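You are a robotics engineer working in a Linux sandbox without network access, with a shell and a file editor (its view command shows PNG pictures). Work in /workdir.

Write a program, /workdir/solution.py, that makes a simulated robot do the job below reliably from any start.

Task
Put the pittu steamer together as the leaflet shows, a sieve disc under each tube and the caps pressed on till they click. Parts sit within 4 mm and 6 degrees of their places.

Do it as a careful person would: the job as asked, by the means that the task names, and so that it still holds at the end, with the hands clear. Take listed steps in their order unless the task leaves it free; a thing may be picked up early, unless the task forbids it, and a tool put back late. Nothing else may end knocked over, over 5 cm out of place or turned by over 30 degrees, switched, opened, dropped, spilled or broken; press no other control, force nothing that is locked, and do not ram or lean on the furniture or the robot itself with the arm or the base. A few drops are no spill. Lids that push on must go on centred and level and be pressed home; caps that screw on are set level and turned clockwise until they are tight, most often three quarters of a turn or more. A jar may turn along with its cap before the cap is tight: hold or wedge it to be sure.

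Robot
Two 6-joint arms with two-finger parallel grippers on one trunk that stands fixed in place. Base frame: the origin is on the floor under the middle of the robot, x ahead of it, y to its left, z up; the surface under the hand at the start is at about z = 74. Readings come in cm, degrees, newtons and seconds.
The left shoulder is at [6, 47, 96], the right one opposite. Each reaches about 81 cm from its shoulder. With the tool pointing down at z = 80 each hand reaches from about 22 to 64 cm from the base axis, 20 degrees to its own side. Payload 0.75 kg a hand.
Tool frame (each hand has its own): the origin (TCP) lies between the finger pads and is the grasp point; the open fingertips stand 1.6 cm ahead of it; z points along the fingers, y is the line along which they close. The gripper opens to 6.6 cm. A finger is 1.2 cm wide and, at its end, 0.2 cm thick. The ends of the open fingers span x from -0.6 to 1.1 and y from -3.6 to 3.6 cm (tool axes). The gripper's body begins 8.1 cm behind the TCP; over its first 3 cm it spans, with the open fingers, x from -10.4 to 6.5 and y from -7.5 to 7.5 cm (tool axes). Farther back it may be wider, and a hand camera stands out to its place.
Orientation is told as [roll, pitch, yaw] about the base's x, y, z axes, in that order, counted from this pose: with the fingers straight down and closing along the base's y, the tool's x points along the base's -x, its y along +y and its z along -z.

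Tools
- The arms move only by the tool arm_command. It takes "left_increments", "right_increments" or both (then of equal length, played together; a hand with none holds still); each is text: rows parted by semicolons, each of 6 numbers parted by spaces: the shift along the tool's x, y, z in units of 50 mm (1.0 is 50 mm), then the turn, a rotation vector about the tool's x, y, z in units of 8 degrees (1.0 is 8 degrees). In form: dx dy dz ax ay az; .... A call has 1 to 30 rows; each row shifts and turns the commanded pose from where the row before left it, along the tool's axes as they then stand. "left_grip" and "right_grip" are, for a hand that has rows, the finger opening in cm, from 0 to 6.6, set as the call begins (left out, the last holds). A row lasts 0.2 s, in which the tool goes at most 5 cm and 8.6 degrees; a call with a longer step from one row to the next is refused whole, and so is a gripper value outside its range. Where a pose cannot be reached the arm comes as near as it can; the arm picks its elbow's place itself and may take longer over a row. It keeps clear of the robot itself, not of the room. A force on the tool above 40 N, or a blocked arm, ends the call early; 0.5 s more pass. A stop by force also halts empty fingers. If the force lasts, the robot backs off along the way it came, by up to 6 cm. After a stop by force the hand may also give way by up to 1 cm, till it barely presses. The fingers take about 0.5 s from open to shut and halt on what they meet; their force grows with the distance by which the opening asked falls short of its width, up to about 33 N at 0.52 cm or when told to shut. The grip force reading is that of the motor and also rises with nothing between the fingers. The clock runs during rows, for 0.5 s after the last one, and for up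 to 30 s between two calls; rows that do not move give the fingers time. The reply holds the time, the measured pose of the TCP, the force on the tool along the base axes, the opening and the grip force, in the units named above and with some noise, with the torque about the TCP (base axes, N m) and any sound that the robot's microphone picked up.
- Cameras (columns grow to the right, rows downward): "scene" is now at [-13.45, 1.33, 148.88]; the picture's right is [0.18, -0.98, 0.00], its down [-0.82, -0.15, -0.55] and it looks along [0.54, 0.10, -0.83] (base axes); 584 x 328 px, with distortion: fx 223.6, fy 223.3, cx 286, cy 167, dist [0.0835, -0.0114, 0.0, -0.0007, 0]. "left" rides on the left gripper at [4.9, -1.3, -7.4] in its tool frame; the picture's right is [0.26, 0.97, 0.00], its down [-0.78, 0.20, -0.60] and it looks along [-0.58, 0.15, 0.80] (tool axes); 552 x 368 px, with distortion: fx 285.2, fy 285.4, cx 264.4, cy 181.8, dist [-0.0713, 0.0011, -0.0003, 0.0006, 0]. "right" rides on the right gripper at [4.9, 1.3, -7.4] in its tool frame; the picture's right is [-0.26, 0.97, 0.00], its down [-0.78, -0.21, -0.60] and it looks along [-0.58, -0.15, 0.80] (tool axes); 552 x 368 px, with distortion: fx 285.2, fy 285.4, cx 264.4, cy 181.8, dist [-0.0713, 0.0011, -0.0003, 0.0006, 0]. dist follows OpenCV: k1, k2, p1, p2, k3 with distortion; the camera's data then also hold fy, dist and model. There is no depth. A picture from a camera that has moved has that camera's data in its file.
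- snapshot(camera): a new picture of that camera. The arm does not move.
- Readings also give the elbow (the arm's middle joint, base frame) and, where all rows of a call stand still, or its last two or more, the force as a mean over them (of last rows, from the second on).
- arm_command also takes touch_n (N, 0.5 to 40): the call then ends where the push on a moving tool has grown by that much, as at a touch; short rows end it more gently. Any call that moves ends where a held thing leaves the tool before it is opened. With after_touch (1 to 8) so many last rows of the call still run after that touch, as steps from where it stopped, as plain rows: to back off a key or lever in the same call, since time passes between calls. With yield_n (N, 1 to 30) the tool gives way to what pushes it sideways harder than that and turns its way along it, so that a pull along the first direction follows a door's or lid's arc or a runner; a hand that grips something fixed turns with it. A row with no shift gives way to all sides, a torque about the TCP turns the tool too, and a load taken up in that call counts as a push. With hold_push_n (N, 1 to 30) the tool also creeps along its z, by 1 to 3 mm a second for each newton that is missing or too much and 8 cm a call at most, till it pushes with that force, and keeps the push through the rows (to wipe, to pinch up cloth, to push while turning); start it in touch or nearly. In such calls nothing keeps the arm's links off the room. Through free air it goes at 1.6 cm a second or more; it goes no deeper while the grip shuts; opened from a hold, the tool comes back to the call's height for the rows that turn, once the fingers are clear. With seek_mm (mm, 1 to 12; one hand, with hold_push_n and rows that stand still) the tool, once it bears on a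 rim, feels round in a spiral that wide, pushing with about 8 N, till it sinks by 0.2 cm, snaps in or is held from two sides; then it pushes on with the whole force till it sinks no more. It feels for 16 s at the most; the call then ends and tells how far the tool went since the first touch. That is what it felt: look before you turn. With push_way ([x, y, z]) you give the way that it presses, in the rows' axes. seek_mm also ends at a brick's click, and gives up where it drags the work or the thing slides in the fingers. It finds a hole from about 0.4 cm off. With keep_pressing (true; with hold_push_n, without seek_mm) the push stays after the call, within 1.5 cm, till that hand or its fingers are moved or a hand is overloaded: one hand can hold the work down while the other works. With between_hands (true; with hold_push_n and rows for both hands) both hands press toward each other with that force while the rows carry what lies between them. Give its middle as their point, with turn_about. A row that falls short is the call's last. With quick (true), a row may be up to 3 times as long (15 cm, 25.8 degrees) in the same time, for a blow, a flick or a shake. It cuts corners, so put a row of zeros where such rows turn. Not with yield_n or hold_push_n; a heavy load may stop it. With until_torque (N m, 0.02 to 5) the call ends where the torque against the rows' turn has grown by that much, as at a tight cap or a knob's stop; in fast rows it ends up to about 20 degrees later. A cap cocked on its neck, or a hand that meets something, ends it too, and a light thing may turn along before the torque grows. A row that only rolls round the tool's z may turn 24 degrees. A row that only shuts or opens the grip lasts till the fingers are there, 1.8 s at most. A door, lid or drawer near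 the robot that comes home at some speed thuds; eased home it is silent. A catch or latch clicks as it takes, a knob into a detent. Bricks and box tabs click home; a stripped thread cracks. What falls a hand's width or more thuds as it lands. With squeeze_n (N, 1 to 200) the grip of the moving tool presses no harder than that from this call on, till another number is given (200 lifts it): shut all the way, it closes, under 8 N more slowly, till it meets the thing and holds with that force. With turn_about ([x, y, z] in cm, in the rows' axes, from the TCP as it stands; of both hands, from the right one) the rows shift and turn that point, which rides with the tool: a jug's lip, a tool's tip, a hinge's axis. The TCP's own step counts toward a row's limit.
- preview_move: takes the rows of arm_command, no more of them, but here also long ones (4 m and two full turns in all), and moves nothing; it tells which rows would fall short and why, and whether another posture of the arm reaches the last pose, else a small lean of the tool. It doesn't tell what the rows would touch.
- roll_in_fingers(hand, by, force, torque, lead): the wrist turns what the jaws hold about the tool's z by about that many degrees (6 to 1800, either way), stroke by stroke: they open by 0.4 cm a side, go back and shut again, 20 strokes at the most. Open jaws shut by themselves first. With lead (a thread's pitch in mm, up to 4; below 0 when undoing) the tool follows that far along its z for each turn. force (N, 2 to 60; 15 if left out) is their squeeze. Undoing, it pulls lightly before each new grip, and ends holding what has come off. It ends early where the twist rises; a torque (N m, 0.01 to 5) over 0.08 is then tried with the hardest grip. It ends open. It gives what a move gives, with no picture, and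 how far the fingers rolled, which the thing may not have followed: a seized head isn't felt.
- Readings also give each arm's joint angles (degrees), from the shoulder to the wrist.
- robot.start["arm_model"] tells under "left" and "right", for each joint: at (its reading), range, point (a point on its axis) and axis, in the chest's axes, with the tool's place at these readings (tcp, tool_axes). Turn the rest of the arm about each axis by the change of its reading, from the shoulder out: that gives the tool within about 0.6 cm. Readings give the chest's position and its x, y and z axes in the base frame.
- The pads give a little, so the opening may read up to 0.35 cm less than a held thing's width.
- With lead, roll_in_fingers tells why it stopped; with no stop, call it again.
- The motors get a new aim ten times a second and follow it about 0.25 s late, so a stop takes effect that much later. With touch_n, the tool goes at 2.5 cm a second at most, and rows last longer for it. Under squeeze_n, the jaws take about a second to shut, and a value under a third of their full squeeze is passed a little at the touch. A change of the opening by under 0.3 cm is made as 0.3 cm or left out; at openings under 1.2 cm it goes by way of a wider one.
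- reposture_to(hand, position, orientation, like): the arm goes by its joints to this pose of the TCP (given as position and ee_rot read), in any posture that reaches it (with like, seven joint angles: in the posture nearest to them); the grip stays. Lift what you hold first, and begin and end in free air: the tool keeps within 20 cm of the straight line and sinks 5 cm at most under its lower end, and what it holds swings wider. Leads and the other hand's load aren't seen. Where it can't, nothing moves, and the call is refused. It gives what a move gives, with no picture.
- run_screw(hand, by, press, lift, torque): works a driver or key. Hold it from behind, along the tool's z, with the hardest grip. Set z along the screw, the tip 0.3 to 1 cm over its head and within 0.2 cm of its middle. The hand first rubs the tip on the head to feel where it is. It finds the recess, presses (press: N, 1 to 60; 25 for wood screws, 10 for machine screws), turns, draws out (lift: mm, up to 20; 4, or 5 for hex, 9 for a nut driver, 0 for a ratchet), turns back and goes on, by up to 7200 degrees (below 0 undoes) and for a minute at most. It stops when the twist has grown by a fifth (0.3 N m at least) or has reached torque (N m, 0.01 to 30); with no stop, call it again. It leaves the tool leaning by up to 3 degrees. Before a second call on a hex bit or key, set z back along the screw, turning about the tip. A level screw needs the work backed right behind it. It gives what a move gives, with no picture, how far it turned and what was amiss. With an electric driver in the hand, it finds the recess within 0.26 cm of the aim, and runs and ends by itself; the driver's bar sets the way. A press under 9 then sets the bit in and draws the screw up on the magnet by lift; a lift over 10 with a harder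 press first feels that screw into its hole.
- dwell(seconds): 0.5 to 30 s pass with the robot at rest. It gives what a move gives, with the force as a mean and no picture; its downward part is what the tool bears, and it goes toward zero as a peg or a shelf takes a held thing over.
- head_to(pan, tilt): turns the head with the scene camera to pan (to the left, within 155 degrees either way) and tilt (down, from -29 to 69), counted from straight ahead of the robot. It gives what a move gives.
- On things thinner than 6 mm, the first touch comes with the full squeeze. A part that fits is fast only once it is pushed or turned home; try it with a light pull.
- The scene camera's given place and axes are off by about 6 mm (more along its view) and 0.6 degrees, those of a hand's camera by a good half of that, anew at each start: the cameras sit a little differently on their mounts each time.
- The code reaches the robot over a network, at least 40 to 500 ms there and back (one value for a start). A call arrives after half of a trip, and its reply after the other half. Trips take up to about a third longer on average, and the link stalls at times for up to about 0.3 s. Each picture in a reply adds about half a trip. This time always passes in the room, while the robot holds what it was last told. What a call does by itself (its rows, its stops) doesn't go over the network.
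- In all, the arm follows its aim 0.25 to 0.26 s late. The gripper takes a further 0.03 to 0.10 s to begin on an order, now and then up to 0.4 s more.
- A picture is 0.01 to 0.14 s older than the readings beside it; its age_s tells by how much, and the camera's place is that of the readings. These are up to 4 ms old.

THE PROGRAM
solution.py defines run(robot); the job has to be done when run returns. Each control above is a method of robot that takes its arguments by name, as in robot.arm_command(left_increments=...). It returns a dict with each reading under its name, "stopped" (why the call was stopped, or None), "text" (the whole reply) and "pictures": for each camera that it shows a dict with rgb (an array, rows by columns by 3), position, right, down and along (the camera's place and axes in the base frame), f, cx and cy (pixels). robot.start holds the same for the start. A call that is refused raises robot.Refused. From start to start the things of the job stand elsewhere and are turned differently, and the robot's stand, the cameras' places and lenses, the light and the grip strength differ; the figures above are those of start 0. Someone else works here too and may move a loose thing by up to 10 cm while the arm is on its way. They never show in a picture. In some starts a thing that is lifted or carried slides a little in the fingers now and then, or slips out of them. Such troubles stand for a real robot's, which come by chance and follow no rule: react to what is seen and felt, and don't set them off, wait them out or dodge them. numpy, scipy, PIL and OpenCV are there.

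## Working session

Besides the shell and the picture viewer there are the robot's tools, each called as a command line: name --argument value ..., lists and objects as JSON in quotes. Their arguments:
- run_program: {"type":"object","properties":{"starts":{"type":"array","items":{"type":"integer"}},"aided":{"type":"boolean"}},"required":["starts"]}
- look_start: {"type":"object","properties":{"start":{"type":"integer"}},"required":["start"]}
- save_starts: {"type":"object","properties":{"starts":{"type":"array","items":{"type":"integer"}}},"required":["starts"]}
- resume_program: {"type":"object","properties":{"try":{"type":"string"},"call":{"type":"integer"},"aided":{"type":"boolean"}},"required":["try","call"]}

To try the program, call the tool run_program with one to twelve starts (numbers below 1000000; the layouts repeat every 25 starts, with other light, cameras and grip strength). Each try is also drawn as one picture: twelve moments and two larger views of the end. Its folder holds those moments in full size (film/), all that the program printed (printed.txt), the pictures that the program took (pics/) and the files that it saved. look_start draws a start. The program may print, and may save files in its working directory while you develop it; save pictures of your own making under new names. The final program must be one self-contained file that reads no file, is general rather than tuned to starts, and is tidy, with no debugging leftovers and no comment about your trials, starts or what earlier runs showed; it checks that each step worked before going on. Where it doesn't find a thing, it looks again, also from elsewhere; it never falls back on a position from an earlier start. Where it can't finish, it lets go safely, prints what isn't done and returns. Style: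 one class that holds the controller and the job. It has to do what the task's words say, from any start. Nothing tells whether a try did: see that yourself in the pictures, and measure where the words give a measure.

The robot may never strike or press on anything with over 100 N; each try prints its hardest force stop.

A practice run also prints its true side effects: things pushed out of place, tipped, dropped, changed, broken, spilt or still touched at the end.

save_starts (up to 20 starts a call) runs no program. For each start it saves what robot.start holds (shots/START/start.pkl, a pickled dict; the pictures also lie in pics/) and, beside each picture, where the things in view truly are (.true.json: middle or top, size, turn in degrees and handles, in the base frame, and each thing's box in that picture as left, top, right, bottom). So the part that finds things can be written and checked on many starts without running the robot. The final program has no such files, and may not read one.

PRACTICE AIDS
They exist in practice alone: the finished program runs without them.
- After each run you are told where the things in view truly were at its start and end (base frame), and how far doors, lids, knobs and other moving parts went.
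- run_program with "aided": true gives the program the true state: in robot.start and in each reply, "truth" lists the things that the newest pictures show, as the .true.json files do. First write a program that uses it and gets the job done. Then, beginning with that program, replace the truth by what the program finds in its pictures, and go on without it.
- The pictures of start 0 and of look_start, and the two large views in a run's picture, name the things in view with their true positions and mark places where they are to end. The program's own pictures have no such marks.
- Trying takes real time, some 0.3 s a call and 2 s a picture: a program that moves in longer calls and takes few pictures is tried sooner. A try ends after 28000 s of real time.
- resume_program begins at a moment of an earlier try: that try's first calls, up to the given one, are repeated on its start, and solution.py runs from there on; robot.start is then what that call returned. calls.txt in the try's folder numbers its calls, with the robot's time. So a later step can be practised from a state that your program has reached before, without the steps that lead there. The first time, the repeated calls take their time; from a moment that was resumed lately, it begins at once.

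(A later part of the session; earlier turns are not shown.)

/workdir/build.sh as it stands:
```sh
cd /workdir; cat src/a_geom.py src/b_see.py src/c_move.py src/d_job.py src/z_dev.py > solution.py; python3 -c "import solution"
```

```bash
cd /workdir && cat src/c_move.py
```

```text
    # ------------------------------------------------------------ moving

    def joints_for(self, hand, pose):
        """The joint readings at which the tool truly has this pose."""
        q = inverse(hand, frame(-self.x[self.FIRST[hand]:][12:15]) @ pose)
        return q - self.joint_errors(hand, q, self.x)

    def learn_friction(self, hand, moved, lead):
        """Kalman update after a free move: a joint that slid has come to rest at the edge of its band."""
        friction = self.friction[hand]
        slid = (moved * np.sign(lead) > 0.08 * DEG) & (abs(lead) > 0.99 * friction.band)
        at_edge = slid | (abs(friction.lag) > friction.band)
        rows = np.c_[np.eye(6), -np.diag(np.sign(np.where(slid, lead, friction.lag)))]
        state = np.r_[friction.lag, friction.band]
        surprise = abs(rows @ state) * at_edge
        drift = 0.03 * abs(moved).max() + surprise * (surprise > 0.4 * DEG)
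        cov, rows = friction.cov + np.diag(np.r_[drift, STICTION / 50] ** 2), rows[at_edge]
        gain = cov @ rows.T @ np.linalg.inv(rows @ cov @ rows.T + (0.1 * DEG) ** 2 * np.eye(len(rows)))
        state, friction.cov = state - gain @ rows @ state, cov - gain @ rows @ cov
        friction.lag, friction.band = state[:6], np.clip(state[6:], 0.4 * STICTION, 1.8 * STICTION)

    def play(self, hand, joints, leads, grip=None, contact=False):
        """Runs through joint readings, the command leading each by what friction or a push needs."""
        start, friction = self.q[hand], self.friction[hand]
        command, rows = forward(hand, start + friction.lag), []
        for q, lead in zip([*joints, joints[-1]], [*leads, leads[-1]]):
            step = np.linalg.inv(command) @ forward(hand, q + lead)
            row = np.r_[step[:3, 3] / 5, rotvec(step[:3, :3]) / (8 * DEG)]
            parts = 1 + int(max(np.linalg.norm(row[:3]), np.linalg.norm(row[3:])) / 0.98)
            rows += [" ".join(f"{value:.5f}" for value in row / parts)] * parts
            command = command @ step
        for chunk in np.array_split(rows, (len(rows) + 29) // 30):
            order = {hand + "_increments": "; ".join(chunk)} | ({} if grip is None else {hand + "_grip": grip})
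            self.take_reading(self.robot.arm_command(**order))
            if self.reading["stopped"] or "out of reach" in self.reading["text"]:
                friction.lag = np.zeros(6)
                raise RuntimeError(f"the {hand} arm was stopped: {self.reading['stopped'] or 'out of reach'}")
        friction.lag = joints[-1] + leads[-1] - self.q[hand]
        if not contact:
            self.learn_friction(hand, self.q[hand] - start, leads[-1])

    def follow(self, hand, poses, **options):
        friction = self.friction[hand]
        joints, leads = [self.q[hand]], [friction.lag]
        for pose in poses:
            joints.append(self.joints_for(hand, pose))
            leads.append(np.clip(leads[-1] + (joints[-1] - joints[-2]) * friction.band / (0.1 * DEG),
                                 -friction.band, friction.band))
        self.play(hand, joints[1:], leads[1:], **options)

    def move(self, hand, pose, **options):
        self.follow(hand, self.route(hand, self.pose(hand), pose), **options)

    def creep(self, hand, pose, point=PINCH, **options):
        """A short, exact move of a point of the tool frame; friction is taken up before it starts."""
        start, friction = self.q[hand], self.friction[hand]
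        goal = self.joints_for(hand, pose)
        wanted, q = apply(forward(hand, goal), point), goal.copy()
        q[3:] = np.where(abs(goal - start)[3:] < 0.5 * DEG, start[3:], goal[3:])
        for _ in range(2):
            q[:3] += np.linalg.solve(jacobian(hand, q, point)[:, :3], wanted - apply(forward(hand, q), point))
        change = np.where(abs(q - start) < 0.05 * DEG, 0, q - start)
        lead = friction.band * np.sign(change)
        count = int(np.clip(3 + abs(change).max() / DEG, 4, 12))
        joints = [start] * 2 + [start + change * (1 - t ** 1.7) for t in np.linspace(1, 0, count + 1)[1:]]
        self.play(hand, joints, [(friction.lag + lead) / 2] + [lead] * (count + 1), **options)

    def push(self, hand, force, point):
        """Adds a straight downward force at a point of the tool frame, without moving it."""
        q, lag = self.q[hand], self.friction[hand].lag
        more = jacobian(hand, q, point).T @ (0, 0, -force) / STIFFNESS
        self.play(hand, [q] * 6, [lag + more * min(n / 4, 1) for n in range(1, 7)], contact=True)

    def miss(self, hand, pose, point=PINCH):
        return apply(self.pose(hand), point) - apply(pose, point)

    def set_grip(self, hand, opening):
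        self.play(hand, [self.q[hand]], [self.friction[hand].lag], opening, contact=True)
        return self.reading[hand + "_width"]

    # ------------------------------------------------------------ keeping clear

    def columns(self, without=(), extra=()):
        """The table and the parts that stand on it, as upright columns (x, y, radius, top)."""
        found = [(0, 0, 500, TABLE - 0.3), *extra]
        for part in self.parts:
            if part.base is not None and part.parent not in HANDS and not any(part is p for p in without):
                pose = self.pose(part)
                for x, y, _, top, radius, _ in part.shape.solids:
                    centre = apply(pose, np.array([x, y, top]))
                    found.append((*centre[:2], radius, centre[2]))
        return np.array(found)

    def held(self, hand):
        return next((part for part in self.parts if part.parent == hand), None)

    def room(self, hand, pose, points, columns, margin=0.0):
        """Clearance of the hand and forearm at a pose; -inf where the arm cannot take it."""
        q = self.joints_for(hand, pose)
        if not within_limits(q, margin):
            return -np.inf
        points = np.vstack([apply(pose, points), forearm_points(hand, q)])
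        return min(clearance(points, columns),
                   map_coordinates(self.clutter, (points - GRID[0]).T, order=1, mode="nearest").min())

    def leaned(self, hand, pose):
        """The pose, leaned about the fingertips as far as the arm needs to reach it."""
        across = rot_z(bearing(hand, pose[:3, 3])) @ (0, -1, 0)
        for lean in sorted(np.arange(-40, 70, 2) * DEG, key=abs):
            result = nudge(np.r_[0, 0, 0, lean * across], pose[:3, 3]) @ pose
            if within_limits(self.joints_for(hand, result)):
                return result
        return pose

    def route(self, hand, start, end):
        return [self.leaned(hand, pose) for pose in sweep(hand, start, end)]

    def travel(self, hand, goal, **options):
        """Up, across and down to a pose, on the shortest of some routes that keeps clear."""
        start, columns, part = self.pose(hand), self.columns(), self.held(hand)
        points = hand_points(hand, max(self.reading[hand + "_width"], options.get("grip", 0)))
        if part:
            foot = np.vstack([ring(part.shape.radius, 24), ring(part.shape.radius / 2, 8)])
            points = np.vstack([points, apply(np.linalg.inv(start) @ self.pose(part), foot)])

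        def shifted(pose, height, reach):
            offset = pose[:2, 3] - SHOULDER[hand][:2]
            return frame((*(unit(offset) * min(reach - np.linalg.norm(offset), 0)), height - pose[2, 3])) @ pose

        first, last = (self.room(hand, self.leaned(hand, end), points, columns) - 0.3 for end in (start, goal))

        def shortfall(pose):
            near = [room + 0.4 * np.linalg.norm(pose[:3, 3] - end[:3, 3]) for room, end in ((first, start), (last, goal))]
            return min(2.5, *near) - self.room(hand, pose, points, columns)

        routes = []
        for height in max(start[2, 3], goal[2, 3]) + np.array([0, 2, 4, 7, 10, 14, 18, 23, 28, 34]):
            for reach in (99, 50, 44, 38, 30):
                corners = [start, shifted(start, height, 99), shifted(start, height, reach),
                           shifted(goal, height, reach), shifted(goal, height, 99), goal]
                legs = [(a, b) for a, b in zip(corners, corners[1:]) if abs(a - b).max() > 1e-3]
                routes.append((sum(np.linalg.norm(a[:3, 3] - b[:3, 3]) + 1 for a, b in legs), legs))
        least, best = np.inf, []
        for _, legs in sorted(routes, key=lambda route: route[0]):
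            worst = 0
            for pose in (self.leaned(hand, pose) for a, b in legs for pose in sweep(hand, a, b)):
                worst = max(worst, shortfall(pose))
                if worst >= least:
                    break
            else:
                least, best = worst, legs
                if not least:
                    break
        self.note("travel", hand, round(first, 1), round(last, 1), "short", round(least, 1), len(best))
        if least > 2:
            raise RuntimeError(f"the {hand} hand found no clear way")
        for _, end in best:
            self.move(hand, end, **options)

    # ------------------------------------------------------------ planning

    def stance_costs(self, hand, kind, place, tilt, columns):
        """What speaks against holding a part at this place with this tilt, for each swing of the tool."""
        costs, points = [], hand_points(hand, HANDLING[kind].gap)
        for swing in SWINGS:
            pose = grasp_pose(kind, place, bearing(hand, place) + swing, tilt)
            room = self.room(hand, pose, points, columns, 1.0)
            if room > 0.2:
                room = min(room, self.room(hand, raised(pose, HANDLING[kind].depth + 1), points, columns, 1.0),
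                           self.room(hand, backed(pose, 6), points, columns))
            costs.append(abs(swing) / (30 * DEG) + 2 * max(2 - room, 0) ** 2 if room > 0.2 else np.inf)
        return np.array(costs)

    def plan_carry(self, hand, part, source, target, columns, final, tilts=range(0, 56, 5)):
        """Cheapest way for one hand to take a part from source to target (finally, or onto the table)."""
        best = SimpleNamespace(cost=np.inf)
        for tilt in tilts:
            cost = tilt / 10 + (max(tilt - HANDLING[part.kind].tilt, 0) / 2 if final else 0)
            if cost > best.cost:
                break
            take = self.stance_costs(hand, part.kind, source, tilt * DEG, columns)
            if np.isfinite(take).any():
                costs = cost + take[:, None] + self.stance_costs(hand, part.kind, target, tilt * DEG, columns)
                if final and part is self.lid:  # one socket should end nearest to the shoulder
                    socket = np.arctan2(*self.pose(part)[1::-1, 0]) - bearing(hand, source)
                    costs += 1 + np.cos(3 * (socket + SWINGS - SWINGS[:, None]))
                i, k = np.unravel_index(costs.argmin(), costs.shape)
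                if costs[i, k] < best.cost:
                    best = SimpleNamespace(cost=costs[i, k], part=part, hand=hand, tilt=tilt * DEG, take=SWINGS[i],
                                           put=SWINGS[k], source=source, target=target, final=final)
        return best

    def least_tilt(self, hand, kind, place):
        for tilt in range(0, 56, 5):
            pose = grasp_pose(kind, place, bearing(hand, place), tilt * DEG)
            if all(within_limits(self.joints_for(hand, raised(pose, up)), 1.0) for up in (0, HANDLING[kind].depth + 1)):
                return tilt
        return 99

    def free_spots(self, part, extra=()):
        """Places on the table where a part could stand, each with the room left round it."""
        columns, found = self.columns([part], extra)[1:], []
        for cell in 2 * np.argwhere(self.leeway[::2, ::2] > part.shape.radius + 2):
            spot = GRID[0] + (*cell, 0)
            found.append((spot, clearance(spot[None] - (0, 0, 50), columns) - part.shape.radius))
        return [(spot, room) for spot, room in found if room > 1.5]

    def plan_relay(self, part, parent, target, future=(), avoid=()):
        """Cheapest way to set a part down where a hand can take it on to the target. future: columns
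        that will have come up by then; avoid: columns where it must not be set down."""
        columns, later = self.columns([part]), self.columns([part, parent], future)
        source, kind, options = self.place(part), part.kind, []
        final = {hand: self.least_tilt(hand, kind, target) for hand in HANDS}
        first = {hand: self.least_tilt(hand, kind, source) for hand in HANDS}
        for spot, room in self.free_spots(part, avoid):
            tilts = {hand: self.least_tilt(hand, kind, spot) for hand in HANDS}
            second, builder = min((max(final[hand], tilts[hand]), hand) for hand in HANDS)
            crowding = max(4.5 - room, 0) + np.linalg.norm(spot - source) / 40 + (second - min(final.values())) / 5
            for hand in HANDS:
                tilt = max(first[hand], tilts[hand])
                if max(tilt, second) < 56:
                    options.append((crowding + (tilt + second) / 10, crowding, spot, hand, tilt, builder, second))
        best = SimpleNamespace(cost=np.inf)
        for bound, crowding, spot, hand, tilt, builder, second in sorted(options, key=lambda option: option[0])[:60]:
            if bound + 0.3 > best.cost:
                break
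            plan = self.plan_carry(hand, part, source, spot, columns, False, range(tilt, min(tilt + 21, 56), 5))
            if plan.cost < best.cost:
                plan.cost += crowding + self.plan_carry(builder, part, spot, target, later, True,
                                                        range(second, min(second + 11, 56), 5)).cost
                best = min(best, plan, key=lambda p: p.cost)
        return best

    def loose(self, kind=None):
        return [part for part in self.parts[1:] if kind in (None, part.kind) and not part.lost and part.seat is None]

    def plan_step(self, kind, parent, target):
        """The next carry that brings a part of this kind to, or nearer to, the target."""
        plans = [SimpleNamespace(cost=np.inf)]
        plans += [self.plan_carry(hand, part, self.place(part), target, self.columns([part, parent]), True)
                  for part in self.loose(kind) for hand in HANDS]
        needed = max(min(self.least_tilt(hand, kind, target) for hand in HANDS) - HANDLING[kind].tilt, 0)
        if min(plan.cost for plan in plans) > 4 + 0.6 * needed + 6 * (kind == "lid"):
            for part in self.loose(kind):
                plans.append(self.plan_relay(part, parent, target))
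                plans[-1].cost += 1
        return min(plans, key=lambda plan: plan.cost)
```

```bash
cd /workdir && cat src/d_job.py src/z_dev.py
```

```text
    # ------------------------------------------------------------ finding everything

    def station(self, hand, bearing_, reach, height, swing=0):
        """An upright tool pose; the bearing counts from straight ahead toward the robot's middle."""
        heading = SIDE[hand] * bearing_ * DEG
        return frame(SHOULDER[hand] * (1, 1, 0) + rot_z(heading) @ (reach, 0, height),
                     tool_axes(heading + SIDE[hand] * swing * DEG, 0))

    def park(self, hand):
        if np.linalg.norm(self.place(hand) - self.station(hand, *PARK)[:3, 3]) > 5:
            self.travel(hand, self.station(hand, *PARK))

    def make_way_for(self, hand):
        self.park(HANDS[hand == "left"])

    def map_table(self, views):
        """How far the table is bare round each cell, and how near foreign things are to each point
        above it, from where the pictures show wood. Wide things are taken to be tall."""
        size = GRID[1][:2]
        cells = GRID[0] + np.argwhere(np.ones((*size, 1)))
        votes, levels = np.zeros(len(cells)), np.ones((3, len(cells)), bool)
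        for view, camera in views:
            pixels = project(view.lens, camera, cells)
            weight = lookup(view.clear, pixels) * ~self.covered(cells + (0, 0, 0.1), camera[:3, 3])
            votes += weight * (lookup(view.wood, pixels) - 0.55) / np.linalg.norm(cells - camera[:3, 3], axis=1) ** 2
            for level in (1, 2):
                levels[level] &= ~lookup(view.wood, project(view.lens, camera, cells + (0, 0, 2 * level)))
        known = np.array([(*self.place(part)[:2], part.shape.radius) for part in self.parts if not part.lost])
        ours = (np.hypot(cells[:, :1] - known[:, 0], cells[:, 1:2] - known[:, 1]) < known[:, 2] + 1.5).any(1)
        bare = ((votes > 0) | ours).reshape(size).astype(np.uint8)
        bare = np.maximum(bare, ~cv2.dilate(cv2.erode(1 - bare, np.ones((2, 2))), np.ones((5, 5))) & 1)
        table = np.uint8(cells[:, 0] > 60).reshape(size)
        cv2.fillConvexPoly(table, cv2.convexHull(cv2.findNonZero(cv2.erode(bare, np.ones((5, 5))))), 1)
        foreign = table > bare
        tops = np.clip(3 * distance_transform_edt(foreign), 2.5 * np.cumprod(levels, 0).sum(0).reshape(size), 27)
        self.clutter = distance_transform_edt(np.arange(GRID[1][2]) >= (tops * foreign)[..., None]) - 1
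        self.leeway = distance_transform_edt(np.pad(bare, 1))[1:-1, 1:-1]

    def prepare(self):
        """Parks both hands; the fingers in their pictures tell how the cameras sit."""
        for hand in HANDS:
            pictures = [self.robot.start["pictures"][hand]]
            for pose in (raised(self.pose(hand), max(PARK[2] - self.place(hand)[2], 0)), self.station(hand, *PARK)):
                self.move(hand, pose, grip=OPEN)
                pictures.append(self.robot.snapshot(camera=hand)["pictures"][hand])
            self.mount[hand] = fit_mount(hand, pictures, self.reading[hand + "_width"])
        self.take_reading(self.robot.head_to(pan=8, tilt=48))

    def survey(self, shift=(0, 0, 0, 0)):
        """Looks over the whole table with all cameras, from stations shifted by so much."""
        if self.pot.lost:
            self.look("scene")
        views = []
        for hand in HANDS:
            self.make_way_for(hand)
            for station in STATIONS[hand]:
                self.travel(hand, self.station(hand, *np.add(station, shift)), grip=OPEN)
                views.append((self.look(hand), self.camera_pose(hand)))
        if not self.pot.lost:
            self.map_table(views)

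    def look_around(self, part):
        """Looks for a lost part round its last place, from several sides."""
        place = self.place(part)
        hand = min(HANDS, key=lambda h: np.linalg.norm(place - SHOULDER[h]))
        reach, heading = np.linalg.norm((place - SHOULDER[hand])[:2]), SIDE[hand] * bearing(hand, place) / DEG
        height = max(self.columns()[:, 3].max() + 6, 98)
        self.make_way_for(hand)
        for aside, short, swing in ((0, 7, 0), (-12, 0, 30), (12, 0, -30), (0, 15, 0)):
            if part.lost:
                self.travel(hand, self.station(hand, heading + aside, np.clip(reach - short, 24, 56), height, swing),
                            grip=OPEN)
                self.look(hand)

    def find_all(self):
        """Looks until the place of every part is known."""
        for part in self.parts:
            if part.lost and part.base is not None:
                self.look_around(part)
        for shift in ((0, 0, 0, 0), (-8, 5, 0, 15), (8, -4, 0, -20)):
            if any(part.lost for part in self.parts):
                self.survey(shift)

    # ------------------------------------------------------------ handling a part

    def grips(self, hand, part):
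        return abs(self.reading[hand + "_width"] - HANDLING[part.kind].width + 0.15) < 0.45

    def pick(self, plan):
        hand, part, how = plan.hand, plan.part, HANDLING[plan.part.kind]

        def aim():
            return grasp_pose(part.kind, self.place(part), bearing(hand, self.place(part)) + plan.take, plan.tilt)

        self.make_way_for(hand)
        self.travel(hand, backed(aim(), 6), grip=max(how.gap, 4.4))
        for distance in (6, 1.5):
            if distance < 6:
                self.move(hand, backed(aim(), distance), grip=how.gap)
            self.look(hand)
            part.lost = not part.seen
            if part.lost or np.linalg.norm(self.place(part) - plan.source) > 1.5:
                raise RuntimeError(f"the {part.kind} is not where it was")
        for _ in range(3):
            self.creep(hand, aim())
            self.note("pickmiss", self.miss(hand, aim()))
            if np.linalg.norm(self.miss(hand, aim())) < 0.2:
                break
        self.set_grip(hand, 0)
        self.note("grip", part.kind, self.reading[hand + "_width"], self.reading[hand + "_gripper_force"])
        if not self.grips(hand, part):
            self.set_grip(hand, how.gap)
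            self.loosen(part, (0.5, 0, 0, 0))
            raise RuntimeError(f"the fingers missed the {part.kind}")
        pose, closing = self.pose(part), self.pose(hand)[:3, 1]
        pose[:3, 3] += closing * (closing @ (self.place(hand) - pose[:3, 3] - (0, 0, how.tip)))
        self.attach(part, hand, pose, (0.1, 0.1, 2, 2 * (part is self.lid)), how.tip + 0.5)
        self.move(hand, raised(self.pose(hand), 2.5))
        self.watch(hand)

    def watch(self, hand):
        """Measures how the held part sits in the fingers; it may have slid."""
        part = self.held(hand)
        for spread in ((0.02, 0.4, 1, 0), (0.3, 0.8, 8, 5 * (part is self.lid))):
            if not self.grips(hand, part):
                break
            self.loosen(part, spread)
            self.look(hand)
            if part.seen:
                return
        raise RuntimeError(f"the {part.kind} has slipped")

    def aim_held(self, plan, target):
        """Tool pose that stands the held part upright on the target."""
        tool, pose = self.pose(plan.hand), self.pose(plan.part)
        level = turn(np.cross(pose[:3, 2], (0, 0, 1)))
        closing = level @ tool[:3, 1]
        spin = bearing(plan.hand, target) + plan.put - np.arctan2(-closing[0], closing[1])
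        return frame(target, rot_z(spin) @ level) @ frame(-pose[:3, 3]) @ tool

    def foot(self, hand):
        return apply(np.linalg.inv(self.pose(hand)), self.place(self.held(hand)))

    def release(self, hand, parent, height):
        """Lets the held part go; it comes to stand upright at this height."""
        part = self.held(hand)
        pose = self.pose(part)
        self.set_grip(hand, HANDLING[part.kind].gap)
        spread = (0.2, 0.03, 0.2) if parent is None else (0.15, 0.15, 2)
        self.attach(part, parent, frame((*pose[:2, 3], height), rot_z(np.arctan2(pose[1, 0], pose[0, 0]))),
                    (*spread, 2 * (part is self.lid)))
        self.move(hand, backed(self.pose(hand), 4.5))
        self.look(hand)

    def set_down(self, plan):
        hand = plan.hand
        self.travel(hand, self.aim_held(plan, plan.target + (0, 0, 2)))
        self.watch(hand)
        for _ in range(2):
            self.creep(hand, self.aim_held(plan, plan.target), self.foot(hand), contact=True)
            self.note("down", self.place(plan.part) - plan.target, self.reading[hand + "_ft_force"])
            if self.place(plan.part)[2] < TABLE + 0.2:
                break
        self.release(hand, None, TABLE)

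    def insert(self, plan, parent, seat):
        """Lowers the held part into its seat; where it comes down on the rim, it is lifted and aimed anew."""
        hand, part, how = plan.hand, plan.part, HANDLING[plan.part.kind]

        def aim(height, short=0.0):
            target = apply(self.pose(parent), seat)
            return self.aim_held(plan, target + (0, 0, height) - rot_z(bearing(hand, target) + plan.put) @ (short, 0, 0))

        def lower(height, **options):
            self.creep(hand, aim(height), self.foot(hand), **options)
            self.note("lower", round(height, 2), self.miss(hand, aim(height), self.foot(hand)), self.reading[hand + "_ft_force"])
            return self.miss(hand, aim(height), self.foot(hand))

        self.travel(hand, aim(how.depth + 2.5, how.standoff))
        self.watch(hand)
        if not parent.seen:
            raise RuntimeError(f"the {parent.kind} is not where it was")
        self.clicked = False
        for _ in range(5):
            self.move(hand, aim(how.depth + 1.5))
            lower(how.depth + 0.7)
            self.watch(hand)
            miss = self.miss(hand, aim(how.depth + 0.5), self.foot(hand))
            for _ in range(4):
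                if np.hypot(*miss[:2]) > 0.09 or miss[2] > 0.4:
                    miss = lower(how.depth + 0.5)
            if lower(how.depth - 0.5, contact=True)[2] < 0.28 and lower(0.05, contact=True)[2] < 0.28:
                break
        else:
            raise RuntimeError(f"the {part.kind} does not go in")
        if part.kind == "cap":
            self.press(hand)
        self.release(hand, parent, apply(self.pose(parent), seat)[2])
        relative = np.linalg.inv(self.pose(parent)) @ self.pose(part)
        self.note("seated", part.seen, part.missed, relative[:3, 3] - seat, np.arccos(min(1, relative[2, 2])) / DEG)
        if part.missed or np.linalg.norm(relative[:3, 3] - seat) > 0.4 or relative[2, 2] < np.cos(6 * DEG):
            raise RuntimeError(f"the {part.kind} does not sit in its place")
        part.seat = seat

    def press(self, hand):
        """Presses the held cap down, harder step by step, until it clicks."""
        for force in (12, 18, 24, 29, 33):
            if not self.clicked:
                before = self.place(hand)  # dev
                self.push(hand, force - self.reading[hand + "_ft_force"][2], self.foot(hand))
                self.note("push", force, self.place(hand) - before, self.reading[hand + "_ft_force"], self.reading[hand + "_wrist_torque"], self.clicked)
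        q = self.q[hand]
        self.play(hand, [q] * 3, [self.friction[hand].lag * t for t in (0.7, 0.4, 0.1)], contact=True)
        if not self.clicked:
            raise RuntimeError("the cap did not click")

    def recover(self, plan):
        """After a mishap: a part still held is put back, and the hand draws off."""
        hand, part = plan.hand, plan.part
        if part.parent == hand and self.grips(hand, part):
            plan.target, plan.put = plan.source, plan.take
            self.set_down(plan)
            return
        if part.parent == hand:
            self.attach(part, None, frame((*self.place(part)[:2], TABLE)), (1, 1, 1, 0))
            part.lost = True
        self.move(hand, backed(self.pose(hand), 5))

    # ------------------------------------------------------------ the job

    def assemble(self, kind, parent, seat):
        """Brings a part of this kind to the seat on its parent."""
        trouble = "no hand can reach it"
        for _ in range(7):
            self.find_all()
            if parent.lost or not self.loose(kind):
                raise RuntimeError(f"no {parent.kind if parent.lost else kind} was found")
            plan = self.plan_step(kind, parent, apply(self.pose(parent), seat))
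            self.note("plan", kind, {k: v for k, v in vars(plan).items() if k != "part"})
            if not np.isfinite(plan.cost):
                break
            try:
                self.pick(plan)
                if plan.final:
                    self.insert(plan, parent, seat)
                    return plan.part
                self.set_down(plan)
            except RuntimeError as mishap:
                trouble = str(mishap)
                self.note("MISHAP", trouble)
                self.recover(plan)
        raise RuntimeError(f"a {kind} could not be put in: {trouble}")

    def do(self):
        self.prepare()
        self.assemble("lid", self.pot, np.array([0, 0, 8.0]))
        self.assemble("valve", self.lid, np.array([0, 0, 4.8]))
        shoulder = min(SHOULDER.values(), key=lambda place: np.linalg.norm(self.place(self.lid) - place))
        sockets = sorted(SOCKETS, key=lambda at: -np.linalg.norm(apply(self.pose(self.lid), np.r_[at, 0]) - shoulder))
        for at in sockets:
            self.assemble("disc", self.lid, np.r_[at, 1.18])
        tubes = [self.assemble("tube", self.lid, np.r_[at, 1.38]) for at in sockets]
        for tube in tubes:
            self.assemble("cap", tube, np.array([0, 0, 11.3]))
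        for hand in HANDS:
            self.park(hand)


import pickle, copy, traceback, time
np.set_printoptions(precision=2, suppress=True, linewidth=200)
NAME={'steamer pot':'pot','steamer lid':'lid','valve weight':'valve','sieve disc':'disc','pittu tube':'tube','tube cap':'cap'}
SteamerJob.note=lambda *a:None
class Spy:
    def __init__(s,r): s.r=r; s.start=r.start; s.Refused=getattr(r,'Refused',Exception); s.n=0; s.truth=None; s.say=None
    def __getattr__(s,k):
        def f(**a):
            s.n+=1; o=getattr(s.r,k)(**a)
            if k=='snapshot':
                s.truth=o.get('truth'); s.pic={a:b for a,b in o['pictures'][a['camera']].items() if a!='rgb'}
            extra=[l for l in o['text'].split('\n') if not l.split(':')[0].startswith(('left_','right_','chest','head p')) and not l.startswith('t:') and l.strip() and 'joints allow' not in l and (k!='snapshot' or 'heard' in l)]
            if o['stopped'] or extra: s.say('  REPLY',k,o['stopped'],' | '.join(extra)[:400],o['left_width'],o['right_width'])
            return o
        return f
class Dev(SteamerJob):
    def __init__(s,robot):
        s.out=open('log.txt','w'); s.looks=[]; s.maps=[]
        super().__init__(Spy(robot)); s.robot.say=s.note
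    def note(s,w,*a):
        if w=='fit': a=[' '.join('%s %.2f/%.1f'%(k,m or 0,sh) for k,m,sh in a[0])]
        if w=='plan': a=[a[0]]+['%s=%s'%(k,np.round(v/DEG) if k in('tilt','take','put') else np.round(v,1) if k in('cost','target','source') else v) for k,v in a[1].items()]+['cpu %.0f'%time.process_time()]
        if w=='grip': a=list(a)+[s.friction[h].band/DEG for h in HANDS]
        print('%3d'%s.robot.n,w,*[round(float(x),2) if isinstance(x,float) else x for x in a],file=s.out,flush=True)
    def map_table(s,views):
        super().map_table(views); s.maps.append((len(s.looks),s.leeway.astype('f2'),s.clutter.astype('f2')))
    def look(s,camera,*a,**k):
        pre=pickle.dumps({k:v for k,v in vars(s).items() if k not in('out','looks','robot','reading','maps','clutter','leeway')})
        v=super().look(camera,*a,**k)
        s.looks.append(dict(n=s.robot.n,cam=camera,pre=pre,pic=s.robot.pic,truth=s.robot.truth,args=(a,k),reading={k:v for k,v in s.reading.items() if k not in('pictures','arm_model','truth')},post=[(p.kind,None if p.base is None else s.pose(p),p.lost,p.seen,p.seat,p.parent if p.parent in HANDS else None) for p in s.parts]))
        lost=[p.kind for p in s.parts if p.lost and p.base is not None]
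        if lost: s.note('  LOST',lost)
        if s.robot.truth and not s.lid.lost:
            T=[t for t in s.robot.truth if t['name'] in NAME]; o=[]
            for p in s.parts:
                c=[t for t in T if NAME[t['name']]==p.kind]
                if p.base is None or not c or not(p.parent in HANDS or (p.parent is not None and p.seat is None) or p is s.pot): continue
                P=s.pose(p); mid=apply(P,np.array([0,0,p.shape.height/2])); t=min(c,key=lambda t:np.linalg.norm(mid-t['centre']))
                if np.linalg.norm(mid-t['centre'])<5: o.append('%s%s%s t%s/%.0f e%s'%(p.kind,'*' if p.parent in HANDS else '',t['centre'],t['tilt'],np.degrees(np.arccos(min(1,P[2,2]))),mid-t['centre']))
                if p.parent in HANDS: o.append('in%s'%s.foot(p.parent))
            odd=['%s%s t%s'%(NAME[t['name']],t['centre'],t['tilt']) for t in T if t['tilt']>8]
            s.note('  true',' '.join(o),*(['ODD']+odd if odd else []))
        return v
def run(robot):
    j=Dev(robot)
    try: j.do(); j.note('DONE'); print('done')
    except Exception: j.note('EXC',traceback.format_exc()); print(traceback.format_exc()[-150:])
    finally:
        pickle.dump(dict(looks=j.looks,maps=j.maps),open('looks.pkl','wb')); print('cpu %.0f'%time.process_time())
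```

```bash
cd /workdir && sh build.sh && ls runs && cat tmp/rp.py && cat tmp/map.py && cat tmp/fake.py
```

```text
002_start1
004_start0
005_start0
006_start0
007_start0
007_start26
008_start26
009_start1
009_start11
009_start13
009_start17
009_start19
009_start22
009_start31
009_start5
010_start0
010_start5
011_start0
011_start5
012_start0
012_start11
012_start13
012_start17
012_start5
013_start0
013_start5
"""replay looks: rp.py RUN n n n ... -> tmp/v.png"""
import sys,pickle,glob,json,numpy as np,cv2
sys.path.insert(0,'/workdir')
import solution as S
from PIL import Image
def load(run):
    D=pickle.load(open(f'/workdir/runs/{run}/looks.pkl','rb'))
    files=sorted(glob.glob(f'/workdir/runs/{run}/pics/*.json'),key=lambda f:int(f.split('/')[-1].split('_')[0]))
    meta=[(f,json.load(open(f))) for f in files]
    for l in D['looks']:
        for f,m in meta:
            if np.allclose(m.get('position'),l['pic']['position'],atol=0.006) and m.get('age_s')==l['pic'].get('age_s') and f.endswith(l['cam']+'.json'): l['file']=f[:-5]+'.png'; break
    return D
class R:
    Refused=RuntimeError
    def __init__(s,l): s.l=l; s.start=dict(l['reading'])
    def snapshot(s,camera):
        return dict(s.l['reading'],pictures={camera:dict(s.l['pic'],rgb=np.array(Image.open(s.l['file']).convert('RGB')))})
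class J(S.SteamerJob):
    verbose=True
    def note(s,w,*a):
        if w=='fit': a=[' '.join('%s %.2f/%.1f'%(k,m or 0,sh) for k,m,sh in a[0])]
        if s.verbose: print('  ',w,*a)
def job(l,D=None):
    j=J(R(l)); vars(j).update(pickle.loads(l['pre']))
    if D: j.clutter,j.spots=D['clutter'],D['spots']
    return j
def draw(j,view,scale=2,lostalso=True):
    im=cv2.resize(view.rgb,None,fx=scale,fy=scale,interpolation=cv2.INTER_CUBIC)
    for p in j.parts:
        if p.base is None: continue
        sc,seen=j.match(view,p)
        if sc is None: continue
        slope=np.array([S.map_coordinates(s,[seen.layer,*seen.pixels.T[::-1]],order=1) for s in view.slopes]).T
        ok=-seen.sign*(slope*seen.out).sum(1)>0.5
        for px,h,sg in zip(seen.pixels,ok,seen.sign):
            cv2.circle(im,tuple(np.int32(px*scale+scale/2)),1,(0,120,255) if sg==0 else (0,255,0) if h else (255,0,0),-1)
        c=seen.pixels.mean(0)*scale; cv2.putText(im,'%s %.2f'%(p.kind,sc),(int(c[0]),int(c[1])),0,0.45,(255,255,0),1)
    return im
def sheet(ims,cols=2,path='/workdir/tmp/v.png'):
    h=max(i.shape[0] for i in ims); w=max(i.shape[1] for i in ims)
    out=np.zeros((h*((len(ims)+cols-1)//cols),w*min(cols,len(ims)),3),np.uint8)
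    for k,i in enumerate(ims): out[k//cols*h:k//cols*h+i.shape[0],k%cols*w:k%cols*w+i.shape[1]]=i
    Image.fromarray(out).save(path)
if __name__=='__main__':
    ims=[]; sc=1.5
    for a in sys.argv[1:]:
        if '_' in a: D=load(a); continue
        if a.startswith('x'): sc=float(a[1:]); continue
        l=min(D['looks'],key=lambda l:abs(l['n']-int(a))); j=job(l,D); print(l['n'])
        v=j.look(l['cam'],*l['args'][0],**l['args'][1]); ims.append(draw(j,v,sc))
    sheet(ims,2 if sc>1 else 3)
from rp import *
ims=[]
for run in sys.argv[1:]:
    D=pickle.load(open(f'/workdir/runs/{run}/looks.pkl','rb')); k=5
    im=np.full((80*k,136*k,3),40,np.uint8)
    P=lambda x,y:(int((68-y)*k),int((90-x)*k))
    cells=S.box(np.arange(14, 86), np.arange(-62, 66), (0,))
    for c in cells[D['bare'][0]]: cv2.rectangle(im,P(c[0]+.5,c[1]+.5),P(c[0]-.5,c[1]-.5),(110,70,40),-1)
    for x,y,r,top in D['clutter']: cv2.circle(im,P(x,y),3,{0:(90,90,255),1:(0,200,200)}.get(int((top-76.4)/2.5),(255,60,60)),-1)
    for c in D['spots']: cv2.circle(im,P(c[0],c[1]),1,(0,255,0),-1)
    l=D['looks'][11]
    for kind,pose,lost,*_ in l['post']:
        if pose is not None: cv2.circle(im,P(*pose[:2,3]),int(S.SHAPES[kind].radius*k),(255,255,255),1); cv2.putText(im,kind[:2],P(pose[0,3]-1,pose[1,3]+2),0,0.4,(255,255,0),1)
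    seen={}
    for l in D['looks'][:12]:
        for t in l['truth'] or []:
            if not any(w in t['name'] for w in('steamer','valve','sieve','tube')): seen[t['name'],tuple(t['centre'])]=t
    for t in seen.values(): cv2.circle(im,P(*t['centre'][:2]),int(min(t['size'][:2])/2*k),(255,0,255),1)
    cv2.putText(im,run,(5,15),0,0.5,(255,255,255),1); ims.append(im)
sheet(ims,2)
"""kinematic dry run: fake.py RUN|start ..."""
import sys,pickle,glob,json,time,traceback,numpy as np
sys.path.insert(0,'/workdir')
import solution as S
from solution import *
class Fake:
    Refused=KeyError
    def __init__(s):
        s.P={h:frame(SHOULDER[h]*(1,1,0)+(26,0,108),tool_axes(0,0)) for h in HANDS}; s.w={h:6.6 for h in HANDS}; s.job=None; s.n=0
        s.start=s.read()
    def read(s):
        r=dict(stopped=None,text='heard: snap')
        for h in HANDS:
            r[h+'_position']=s.P[h][:3,3]; r[h+'_ee_rot']=Rotation.from_matrix(s.P[h][:3,:3]@DOWN.T).as_euler('xyz',degrees=True)
            r[h+'_width']=s.w[h]; r[h+'_ft_force']=[0,0,0]; r[h+'_gripper_force']=0; r[h+'_wrist_torque']=[0,0,0]
        return r
    def arm_command(s,**a):
        s.n+=1
        for h in HANDS:
            if h+'_increments' in a:
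                for row in a[h+'_increments'].split(';'):
                    v=np.array(row.split(),float); assert np.linalg.norm(v[:3])<=1 and np.linalg.norm(v[3:])<=1.07
                    s.P[h]=s.P[h]@frame(v[:3]*5,turn(v[3:]*8*DEG))
                if h+'_grip' in a: s.w[h]=a[h+'_grip'] or HANDLING[s.job.kind].width-0.1
        return s.read()
class J(SteamerJob):
    verbose=False
    def note(s,w,*a):
        if w=='plan':
            p=a[1]; s.kind=a[0]
            s.lines.append('%s %.1f'%(a[0],p['cost'])+(' %s t%.0f %+.0f/%+.0f%s'%(p['hand'][0],p['tilt']/DEG,p['take']/DEG,p['put']/DEG,'' if p['final'] else ' ->(%.0f,%.0f)'%tuple(p['target'][:2])) if 'hand' in p else ''))
        elif w=='MISHAP' or (w=='travel' and a[4]>0.5): s.lines.append('%s %s'%(w,a))
        if s.verbose: print(w,*a)
    def pick(s,plan): s.kind=plan.part.kind; super().pick(plan)
    def learn_friction(s,*a): pass
    def prepare(s): pass
    def look(s,camera):
        for p in s.parts: p.seen=True
def make(arg):
    r=Fake(); j=J(r); r.job=j; j.lines=[]
    for h in HANDS: j.friction[h].band=np.zeros(6)+1e-9
    D=pickle.load(open(f'/workdir/runs/{arg}/looks.pkl','rb'))
    n,j.leeway,j.clutter=D['maps'][0] if 'maps' in D else (12,np.pad(np.full((40,80),9.),((10,22),(30,18))),j.clutter)
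    j.clutter=j.clutter.astype(float)
    for p,(kind,pose,*_) in zip(j.parts,D['looks'][n-1]['post']): j.attach(p,None,pose,(0,0,0,0))
    return j
if __name__=='__main__':
    for arg in sys.argv[1:]:
        if arg=='-v': J.verbose=True; continue
        j=make(arg); t=time.time(); res='OK'
        try: j.do()
        except RuntimeError as e: res='FAIL '+str(e)
        print(arg,res,'calls',j.robot.n,'cpu %.0f'%(time.time()-t)); print('   ',' | '.join(j.lines),flush=True)
```

run_program --starts '[0,1,2,3,4,5]' --aided true

```text
start 0: the program ran to its end; ended at 19 s after 10 calls; force stops 0; side effects: none; picture: runs/014_start0/film.png
truly, at the start (base frame, cm): steamer pot middle [42.7, 12.3, 78.4], turned 88.0 degrees; steamer lid middle [54.1, 33.3, 77.0], turned 175.0 degrees; valve weight middle [39.6, 30.1, 75.2], turned 85.0 degrees; sieve disc middle [28.7, -4.8, 75.2], turned 174.0 degrees; pittu tube middle [60.1, 12.6, 80.2], turned -156.0 degrees; sieve disc middle [58.0, -25.6, 75.2], turned -60.0 degrees; pittu tube middle [57.6, -3.3, 80.2], turned 174.0 degrees; sieve disc middle [29.3, -26.9, 75.2], turned -120.0 degrees; pittu tube middle [56.0, -15.5, 80.2], turned 51.0 degrees; tube cap middle [46.5, -4.8, 75.7], turned 79.0 degrees; tube cap middle [38.2, -7.0, 75.7], turned 86.0 degrees; tube cap middle [39.9, -16.0, 75.7], turned 33.0 degrees; brass cockerel middle [36.0, -32.9, 77.4], turned -90.0 degrees; ribbed stem middle [34.0, -40.0, 76.1], turned 90.0 degrees; five-armed crown middle [49.1, -41.5, 75.1], turned -90.0 degrees; bulbous stem middle [34.0, -47.0, 76.8], turned 90.0 degrees
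truly, at the end (base frame, cm): steamer pot middle [42.7, 12.3, 78.4], turned 88.0 degrees; steamer lid middle [54.1, 33.3, 77.0], turned 175.0 degrees; valve weight middle [39.6, 30.1, 75.2], turned 85.0 degrees; sieve disc middle [28.7, -4.8, 75.2], turned 174.0 degrees; pittu tube middle [60.1, 12.6, 80.2], turned -156.0 degrees; sieve disc middle [58.0, -25.6, 75.2], turned -60.0 degrees; pittu tube middle [57.6, -3.3, 80.2], turned 174.0 degrees; sieve disc middle [29.3, -26.9, 75.2], turned -120.0 degrees; pittu tube middle [56.0, -15.5, 80.2], turned 51.0 degrees; tube cap middle [46.5, -4.8, 75.7], turned 79.0 degrees; tube cap middle [38.2, -7.0, 75.7], turned 86.0 degrees; tube cap middle [39.9, -16.0, 75.7], turned 33.0 degrees; bulbous stem middle [34.0, -47.0, 76.8], turned 90.0 degrees; ribbed stem middle [34.0, -40.0, 76.1], turned 90.0 degrees; brass cockerel middle [36.0, -32.9, 77.4], turned -90.0 degrees; lamp foot middle [44.0, -61.0, 83.1], turned 90.0 degrees
ding[hand + "_ee_rot"], degrees=True).as_matrix() @ DOWN
                                      ~~~~~~~~~~~~^^^^^^^^^^^^^^^^^^
KeyError: 'left_ee_rot'

cpu 1

start 1: the program ran to its end; ended at 17 s after 10 calls; force stops 0; side effects: none; picture: runs/014_start1/film.png
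truly, at the start (base frame, cm): steamer pot middle [49.0, 14.5, 78.4], turned 90.0 degrees; steamer lid middle [59.5, 35.8, 77.0], turned 103.0 degrees; valve weight middle [34.6, 23.3, 75.2], turned 106.0 degrees; sieve disc middle [28.6, 12.3, 75.2], turned 98.0 degrees; pittu tube middle [64.7, 0.9, 80.2], turned -162.0 degrees; sieve disc middle [58.7, -7.1, 75.2], turned 113.0 degrees; pittu tube middle [58.2, -21.4, 80.2], turned -4.0 degrees; sieve disc middle [48.5, -2.3, 75.2], turned -38.0 degrees; pittu tube middle [67.2, -15.9, 80.2], turned -63.0 degrees; tube cap middle [64.0, 10.1, 75.7], turned -28.0 degrees; tube cap middle [38.3, -2.2, 75.7], turned 57.0 degrees; tube cap middle [37.8, -19.4, 75.7], turned -93.0 degrees; brass cockerel middle [41.0, -27.9, 77.4], turned -90.0 degrees; ribbed stem middle [39.0, -35.0, 76.1], turned 90.0 degrees; bulbous stem middle [39.0, -42.0, 76.8], turned 90.0 degrees; five-armed crown middle [54.1, -36.5, 75.1], turned -90.0 degrees
truly, at the end (base frame, cm): steamer pot middle [49.0, 14.5, 78.4], turned 90.0 degrees; steamer lid middle [59.5, 35.8, 77.0], turned 103.0 degrees; valve weight middle [34.6, 23.3, 75.2], turned 106.0 degrees; sieve disc middle [28.6, 12.3, 75.2], turned 98.0 degrees; pittu tube middle [64.7, 0.9, 80.2], turned -162.0 degrees; sieve disc middle [58.7, -7.1, 75.2], turned 113.0 degrees; pittu tube middle [58.2, -21.4, 80.2], turned -4.0 degrees; sieve disc middle [48.5, -2.3, 75.2], turned -38.0 degrees; pittu tube middle [67.2, -15.9, 80.2], turned -63.0 degrees; tube cap middle [64.0, 10.1, 75.7], turned -28.0 degrees; tube cap middle [38.3, -2.2, 75.7], turned 57.0 degrees; tube cap middle [37.8, -19.4, 75.7], turned -93.0 degrees; bulbous stem middle [39.0, -42.0, 76.8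], turned 90.0 degrees; ribbed stem middle [39.0, -35.0, 76.1], turned 90.0 degrees; lamp foot middle [49.0, -56.0, 83.1], turned 90.0 degrees; brass cockerel middle [41.0, -27.9, 77.4], turned -90.0 degrees
ding[hand + "_ee_rot"], degrees=True).as_matrix() @ DOWN
                                      ~~~~~~~~~~~~^^^^^^^^^^^^^^^^^^
KeyError: 'left_ee_rot'

cpu 1

start 2: the program ran to its end; ended at 15 s after 10 calls; force stops 0; side effects: none; picture: runs/014_start2/film.png
truly, at the start (base frame, cm): steamer pot middle [44.2, 10.2, 78.4], turned 88.0 degrees; steamer lid middle [51.9, 34.6, 77.0], turned 59.0 degrees; valve weight middle [27.1, 5.7, 75.2], turned 176.0 degrees; sieve disc middle [39.6, -5.5, 75.2], turned 81.0 degrees; pittu tube middle [60.2, -3.7, 80.2], turned 39.0 degrees; sieve disc middle [34.9, -14.5, 75.2], turned -125.0 degrees; pittu tube middle [61.1, -16.8, 80.2], turned 59.0 degrees; sieve disc middle [30.9, -21.7, 75.2], turned 90.0 degrees; pittu tube middle [71.9, -24.9, 80.2], turned 54.0 degrees; tube cap middle [50.4, -11.1, 75.7], turned -87.0 degrees; tube cap middle [24.4, -6.2, 75.7], turned -80.0 degrees; tube cap middle [43.7, -21.6, 75.7], turned 171.0 degrees; brass cockerel middle [36.0, -32.9, 77.4], turned -90.0 degrees; ribbed stem middle [34.0, -40.0, 76.1], turned 90.0 degrees; bulbous stem middle [34.0, -47.0, 76.8], turned 90.0 degrees; five-armed crown middle [49.1, -41.5, 75.1], turned -90.0 degrees
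truly, at the end (base frame, cm): steamer pot middle [44.2, 10.2, 78.4], turned 88.0 degrees; steamer lid middle [51.9, 34.6, 77.0], turned 59.0 degrees; valve weight middle [27.1, 5.7, 75.2], turned 176.0 degrees; sieve disc middle [39.6, -5.5, 75.2], turned 81.0 degrees; pittu tube middle [60.2, -3.7, 80.2], turned 39.0 degrees; sieve disc middle [34.9, -14.5, 75.2], turned -125.0 degrees; pittu tube middle [61.1, -16.8, 80.2], turned 59.0 degrees; sieve disc middle [30.9, -21.7, 75.2], turned 90.0 degrees; pittu tube middle [71.9, -24.9, 80.2], turned 54.0 degrees; tube cap middle [50.4, -11.1, 75.7], turned -87.0 degrees; tube cap middle [24.4, -6.2, 75.7], turned -80.0 degrees; tube cap middle [43.7, -21.6, 75.7], turned 171.0 degrees; bulbous stem middle [34.0, -47.0, 76.8], turned 90.0 degrees; ribbed stem middle [34.0, -40.0, 76.1], turned 90.0 degrees; brass cockerel middle [36.0, -32.9, 77.4], turned -90.0 degrees; lamp foot middle [44.0, -61.0, 83.1], turned 90.0 degrees
ding[hand + "_ee_rot"], degrees=True).as_matrix() @ DOWN
                                      ~~~~~~~~~~~~^^^^^^^^^^^^^^^^^^
KeyError: 'left_ee_rot'

cpu 1

start 3: the program ran to its end; ended at 16 s after 10 calls; force stops 0; side effects: none; picture: runs/014_start3/film.png
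truly, at the start (base frame, cm): steamer pot middle [46.1, 14.4, 78.4], turned 89.0 degrees; steamer lid middle [53.9, 36.6, 77.0], turned -94.0 degrees; valve weight middle [33.9, 33.4, 75.2], turned 50.0 degrees; sieve disc middle [27.7, 17.8, 75.2], turned -125.0 degrees; pittu tube middle [63.1, 18.8, 80.2], turned -92.0 degrees; sieve disc middle [53.0, -19.5, 75.2], turned 87.0 degrees; pittu tube middle [58.7, -11.5, 80.2], turned 108.0 degrees; sieve disc middle [30.9, -8.0, 75.2], turned -124.0 degrees; pittu tube middle [67.5, -23.5, 80.2], turned -13.0 degrees; tube cap middle [46.6, -3.3, 75.7], turned -43.0 degrees; tube cap middle [61.0, 5.6, 75.7], turned 19.0 degrees; tube cap middle [27.3, -20.1, 75.7], turned -28.0 degrees; brass cockerel middle [36.0, -27.9, 77.4], turned -90.0 degrees; ribbed stem middle [34.0, -35.0, 76.1], turned 90.0 degrees; five-armed crown middle [49.1, -36.5, 75.1], turned -90.0 degrees; bulbous stem middle [34.0, -42.0, 76.8], turned 90.0 degrees
truly, at the end (base frame, cm): steamer pot middle [46.1, 14.4, 78.4], turned 89.0 degrees; steamer lid middle [53.9, 36.6, 77.0], turned -94.0 degrees; valve weight middle [33.9, 33.4, 75.2], turned 50.0 degrees; sieve disc middle [27.7, 17.8, 75.2], turned -125.0 degrees; pittu tube middle [63.1, 18.8, 80.2], turned -92.0 degrees; sieve disc middle [53.0, -19.5, 75.2], turned 87.0 degrees; pittu tube middle [58.7, -11.5, 80.2], turned 108.0 degrees; sieve disc middle [30.9, -8.0, 75.2], turned -124.0 degrees; pittu tube middle [67.5, -23.5, 80.2], turned -13.0 degrees; tube cap middle [46.6, -3.3, 75.7], turned -43.0 degrees; tube cap middle [61.0, 5.6, 75.7], turned 19.0 degrees; tube cap middle [27.3, -20.1, 75.7], turned -28.0 degrees; bulbous stem middle [34.0, -42.0, 76.8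], turned 90.0 degrees; ribbed stem middle [34.0, -35.0, 76.1], turned 90.0 degrees; lamp foot middle [44.0, -56.0, 83.1], turned 90.0 degrees; brass cockerel middle [36.0, -27.9, 77.4], turned -90.0 degrees
ding[hand + "_ee_rot"], degrees=True).as_matrix() @ DOWN
                                      ~~~~~~~~~~~~^^^^^^^^^^^^^^^^^^
KeyError: 'left_ee_rot'

cpu 1

start 4: the program ran to its end; ended at 14 s after 10 calls; force stops 0; side effects: none; picture: runs/014_start4/film.png
truly, at the start (base frame, cm): steamer pot middle [49.8, 4.9, 78.4], turned 92.0 degrees; steamer lid middle [58.2, 31.3, 77.0], turned 156.0 degrees; valve weight middle [33.3, 2.4, 75.2], turned -87.0 degrees; sieve disc middle [34.0, -5.9, 75.2], turned 71.0 degrees; pittu tube middle [65.8, -6.3, 80.2], turned 48.0 degrees; sieve disc middle [69.0, -20.1, 75.2], turned -65.0 degrees; pittu tube middle [56.1, -23.1, 80.2], turned 95.0 degrees; sieve disc middle [39.7, -29.3, 75.2], turned -32.0 degrees; pittu tube middle [72.5, -30.6, 80.2], turned -74.0 degrees; tube cap middle [32.9, -18.1, 75.7], turned -13.0 degrees; tube cap middle [51.6, -15.4, 75.7], turned 95.0 degrees; tube cap middle [51.3, -33.0, 75.7], turned -160.0 degrees; brass cockerel middle [41.0, -37.9, 77.4], turned -90.0 degrees; ribbed stem middle [39.0, -45.0, 76.1], turned 90.0 degrees; bulbous stem middle [39.0, -52.0, 76.8], turned 90.0 degrees; five-armed crown middle [54.1, -46.5, 75.1], turned -90.0 degrees
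truly, at the end (base frame, cm): steamer pot middle [49.8, 4.9, 78.4], turned 92.0 degrees; steamer lid middle [58.2, 31.3, 77.0], turned 156.0 degrees; valve weight middle [33.3, 2.4, 75.2], turned -87.0 degrees; sieve disc middle [34.0, -5.9, 75.2], turned 71.0 degrees; pittu tube middle [65.8, -6.3, 80.2], turned 48.0 degrees; sieve disc middle [69.0, -20.1, 75.2], turned -65.0 degrees; pittu tube middle [56.1, -23.1, 80.2], turned 95.0 degrees; sieve disc middle [39.7, -29.3, 75.2], turned -32.0 degrees; pittu tube middle [72.5, -30.6, 80.2], turned -74.0 degrees; tube cap middle [32.9, -18.1, 75.7], turned -13.0 degrees; tube cap middle [51.6, -15.4, 75.7], turned 95.0 degrees; tube cap middle [51.3, -33.0, 75.7], turned -160.0 degrees; bulbous stem middle [39.0, -52.0, 76.8], turned 90.0 degrees; ribbed stem middle [39.0, -45.0, 76.1], turned 90.0 degrees; brass cockerel middle [41.0, -37.9, 77.4], turned -90.0 degrees; five-armed crown middle [54.1, -46.5, 75.1], turned -90.0 degrees
ding[hand + "_ee_rot"], degrees=True).as_matrix() @ DOWN
                                      ~~~~~~~~~~~~^^^^^^^^^^^^^^^^^^
KeyError: 'left_ee_rot'

cpu 1

start 5: the program ran to its end; ended at 14 s after 10 calls; force stops 0; side effects: none; picture: runs/014_start5/film.png
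truly, at the start (base frame, cm): steamer pot middle [43.7, 27.0, 78.4], turned 91.0 degrees; steamer lid middle [47.8, 48.4, 77.0], turned -170.0 degrees; valve weight middle [28.5, 37.1, 75.2], turned 54.0 degrees; sieve disc middle [58.4, 25.0, 75.2], turned -66.0 degrees; pittu tube middle [28.6, 11.8, 80.2], turned -63.0 degrees; sieve disc middle [36.1, -6.6, 75.2], turned 161.0 degrees; pittu tube middle [43.4, 10.4, 80.2], turned -53.0 degrees; sieve disc middle [54.4, 2.0, 75.2], turned 162.0 degrees; pittu tube middle [62.7, -15.5, 80.2], turned 116.0 degrees; tube cap middle [56.0, -5.9, 75.7], turned -93.0 degrees; tube cap middle [45.1, 0.7, 75.7], turned 94.0 degrees; tube cap middle [48.4, -9.8, 75.7], turned 88.0 degrees; brass cockerel middle [36.0, -17.9, 77.4], turned -90.0 degrees; ribbed stem middle [34.0, -25.0, 76.1], turned 90.0 degrees; bulbous stem middle [34.0, -32.0, 76.8], turned 90.0 degrees; five-armed crown middle [49.1, -26.5, 75.1], turned -90.0 degrees
truly, at the end (base frame, cm): steamer pot middle [43.7, 27.0, 78.4], turned 91.0 degrees; steamer lid middle [47.8, 48.4, 77.0], turned -170.0 degrees; valve weight middle [28.5, 37.1, 75.2], turned 54.0 degrees; sieve disc middle [58.4, 25.0, 75.2], turned -66.0 degrees; pittu tube middle [28.6, 11.8, 80.2], turned -63.0 degrees; sieve disc middle [36.1, -6.6, 75.2], turned 161.0 degrees; pittu tube middle [43.4, 10.4, 80.2], turned -53.0 degrees; sieve disc middle [54.4, 2.0, 75.2], turned 162.0 degrees; pittu tube middle [62.7, -15.5, 80.2], turned 116.0 degrees; tube cap middle [56.0, -5.9, 75.7], turned -93.0 degrees; tube cap middle [45.1, 0.7, 75.7], turned 94.0 degrees; tube cap middle [48.4, -9.8, 75.7], turned 88.0 degrees; lamp foot middle [44.0, -46.0, 83.1], turned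 90.0 degrees; oil cup middle [34.0, -60.0, 75.1], turned 90.0 degrees; bulbous stem middle [34.0, -32.0, 76.8], turned 90.0 degrees; oil cup middle [44.4, -60.0, 75.1], turned 90.0 degrees
ding[hand + "_ee_rot"], degrees=True).as_matrix() @ DOWN
                                      ~~~~~~~~~~~~^^^^^^^^^^^^^^^^^^
KeyError: 'left_ee_rot'

cpu 1
```

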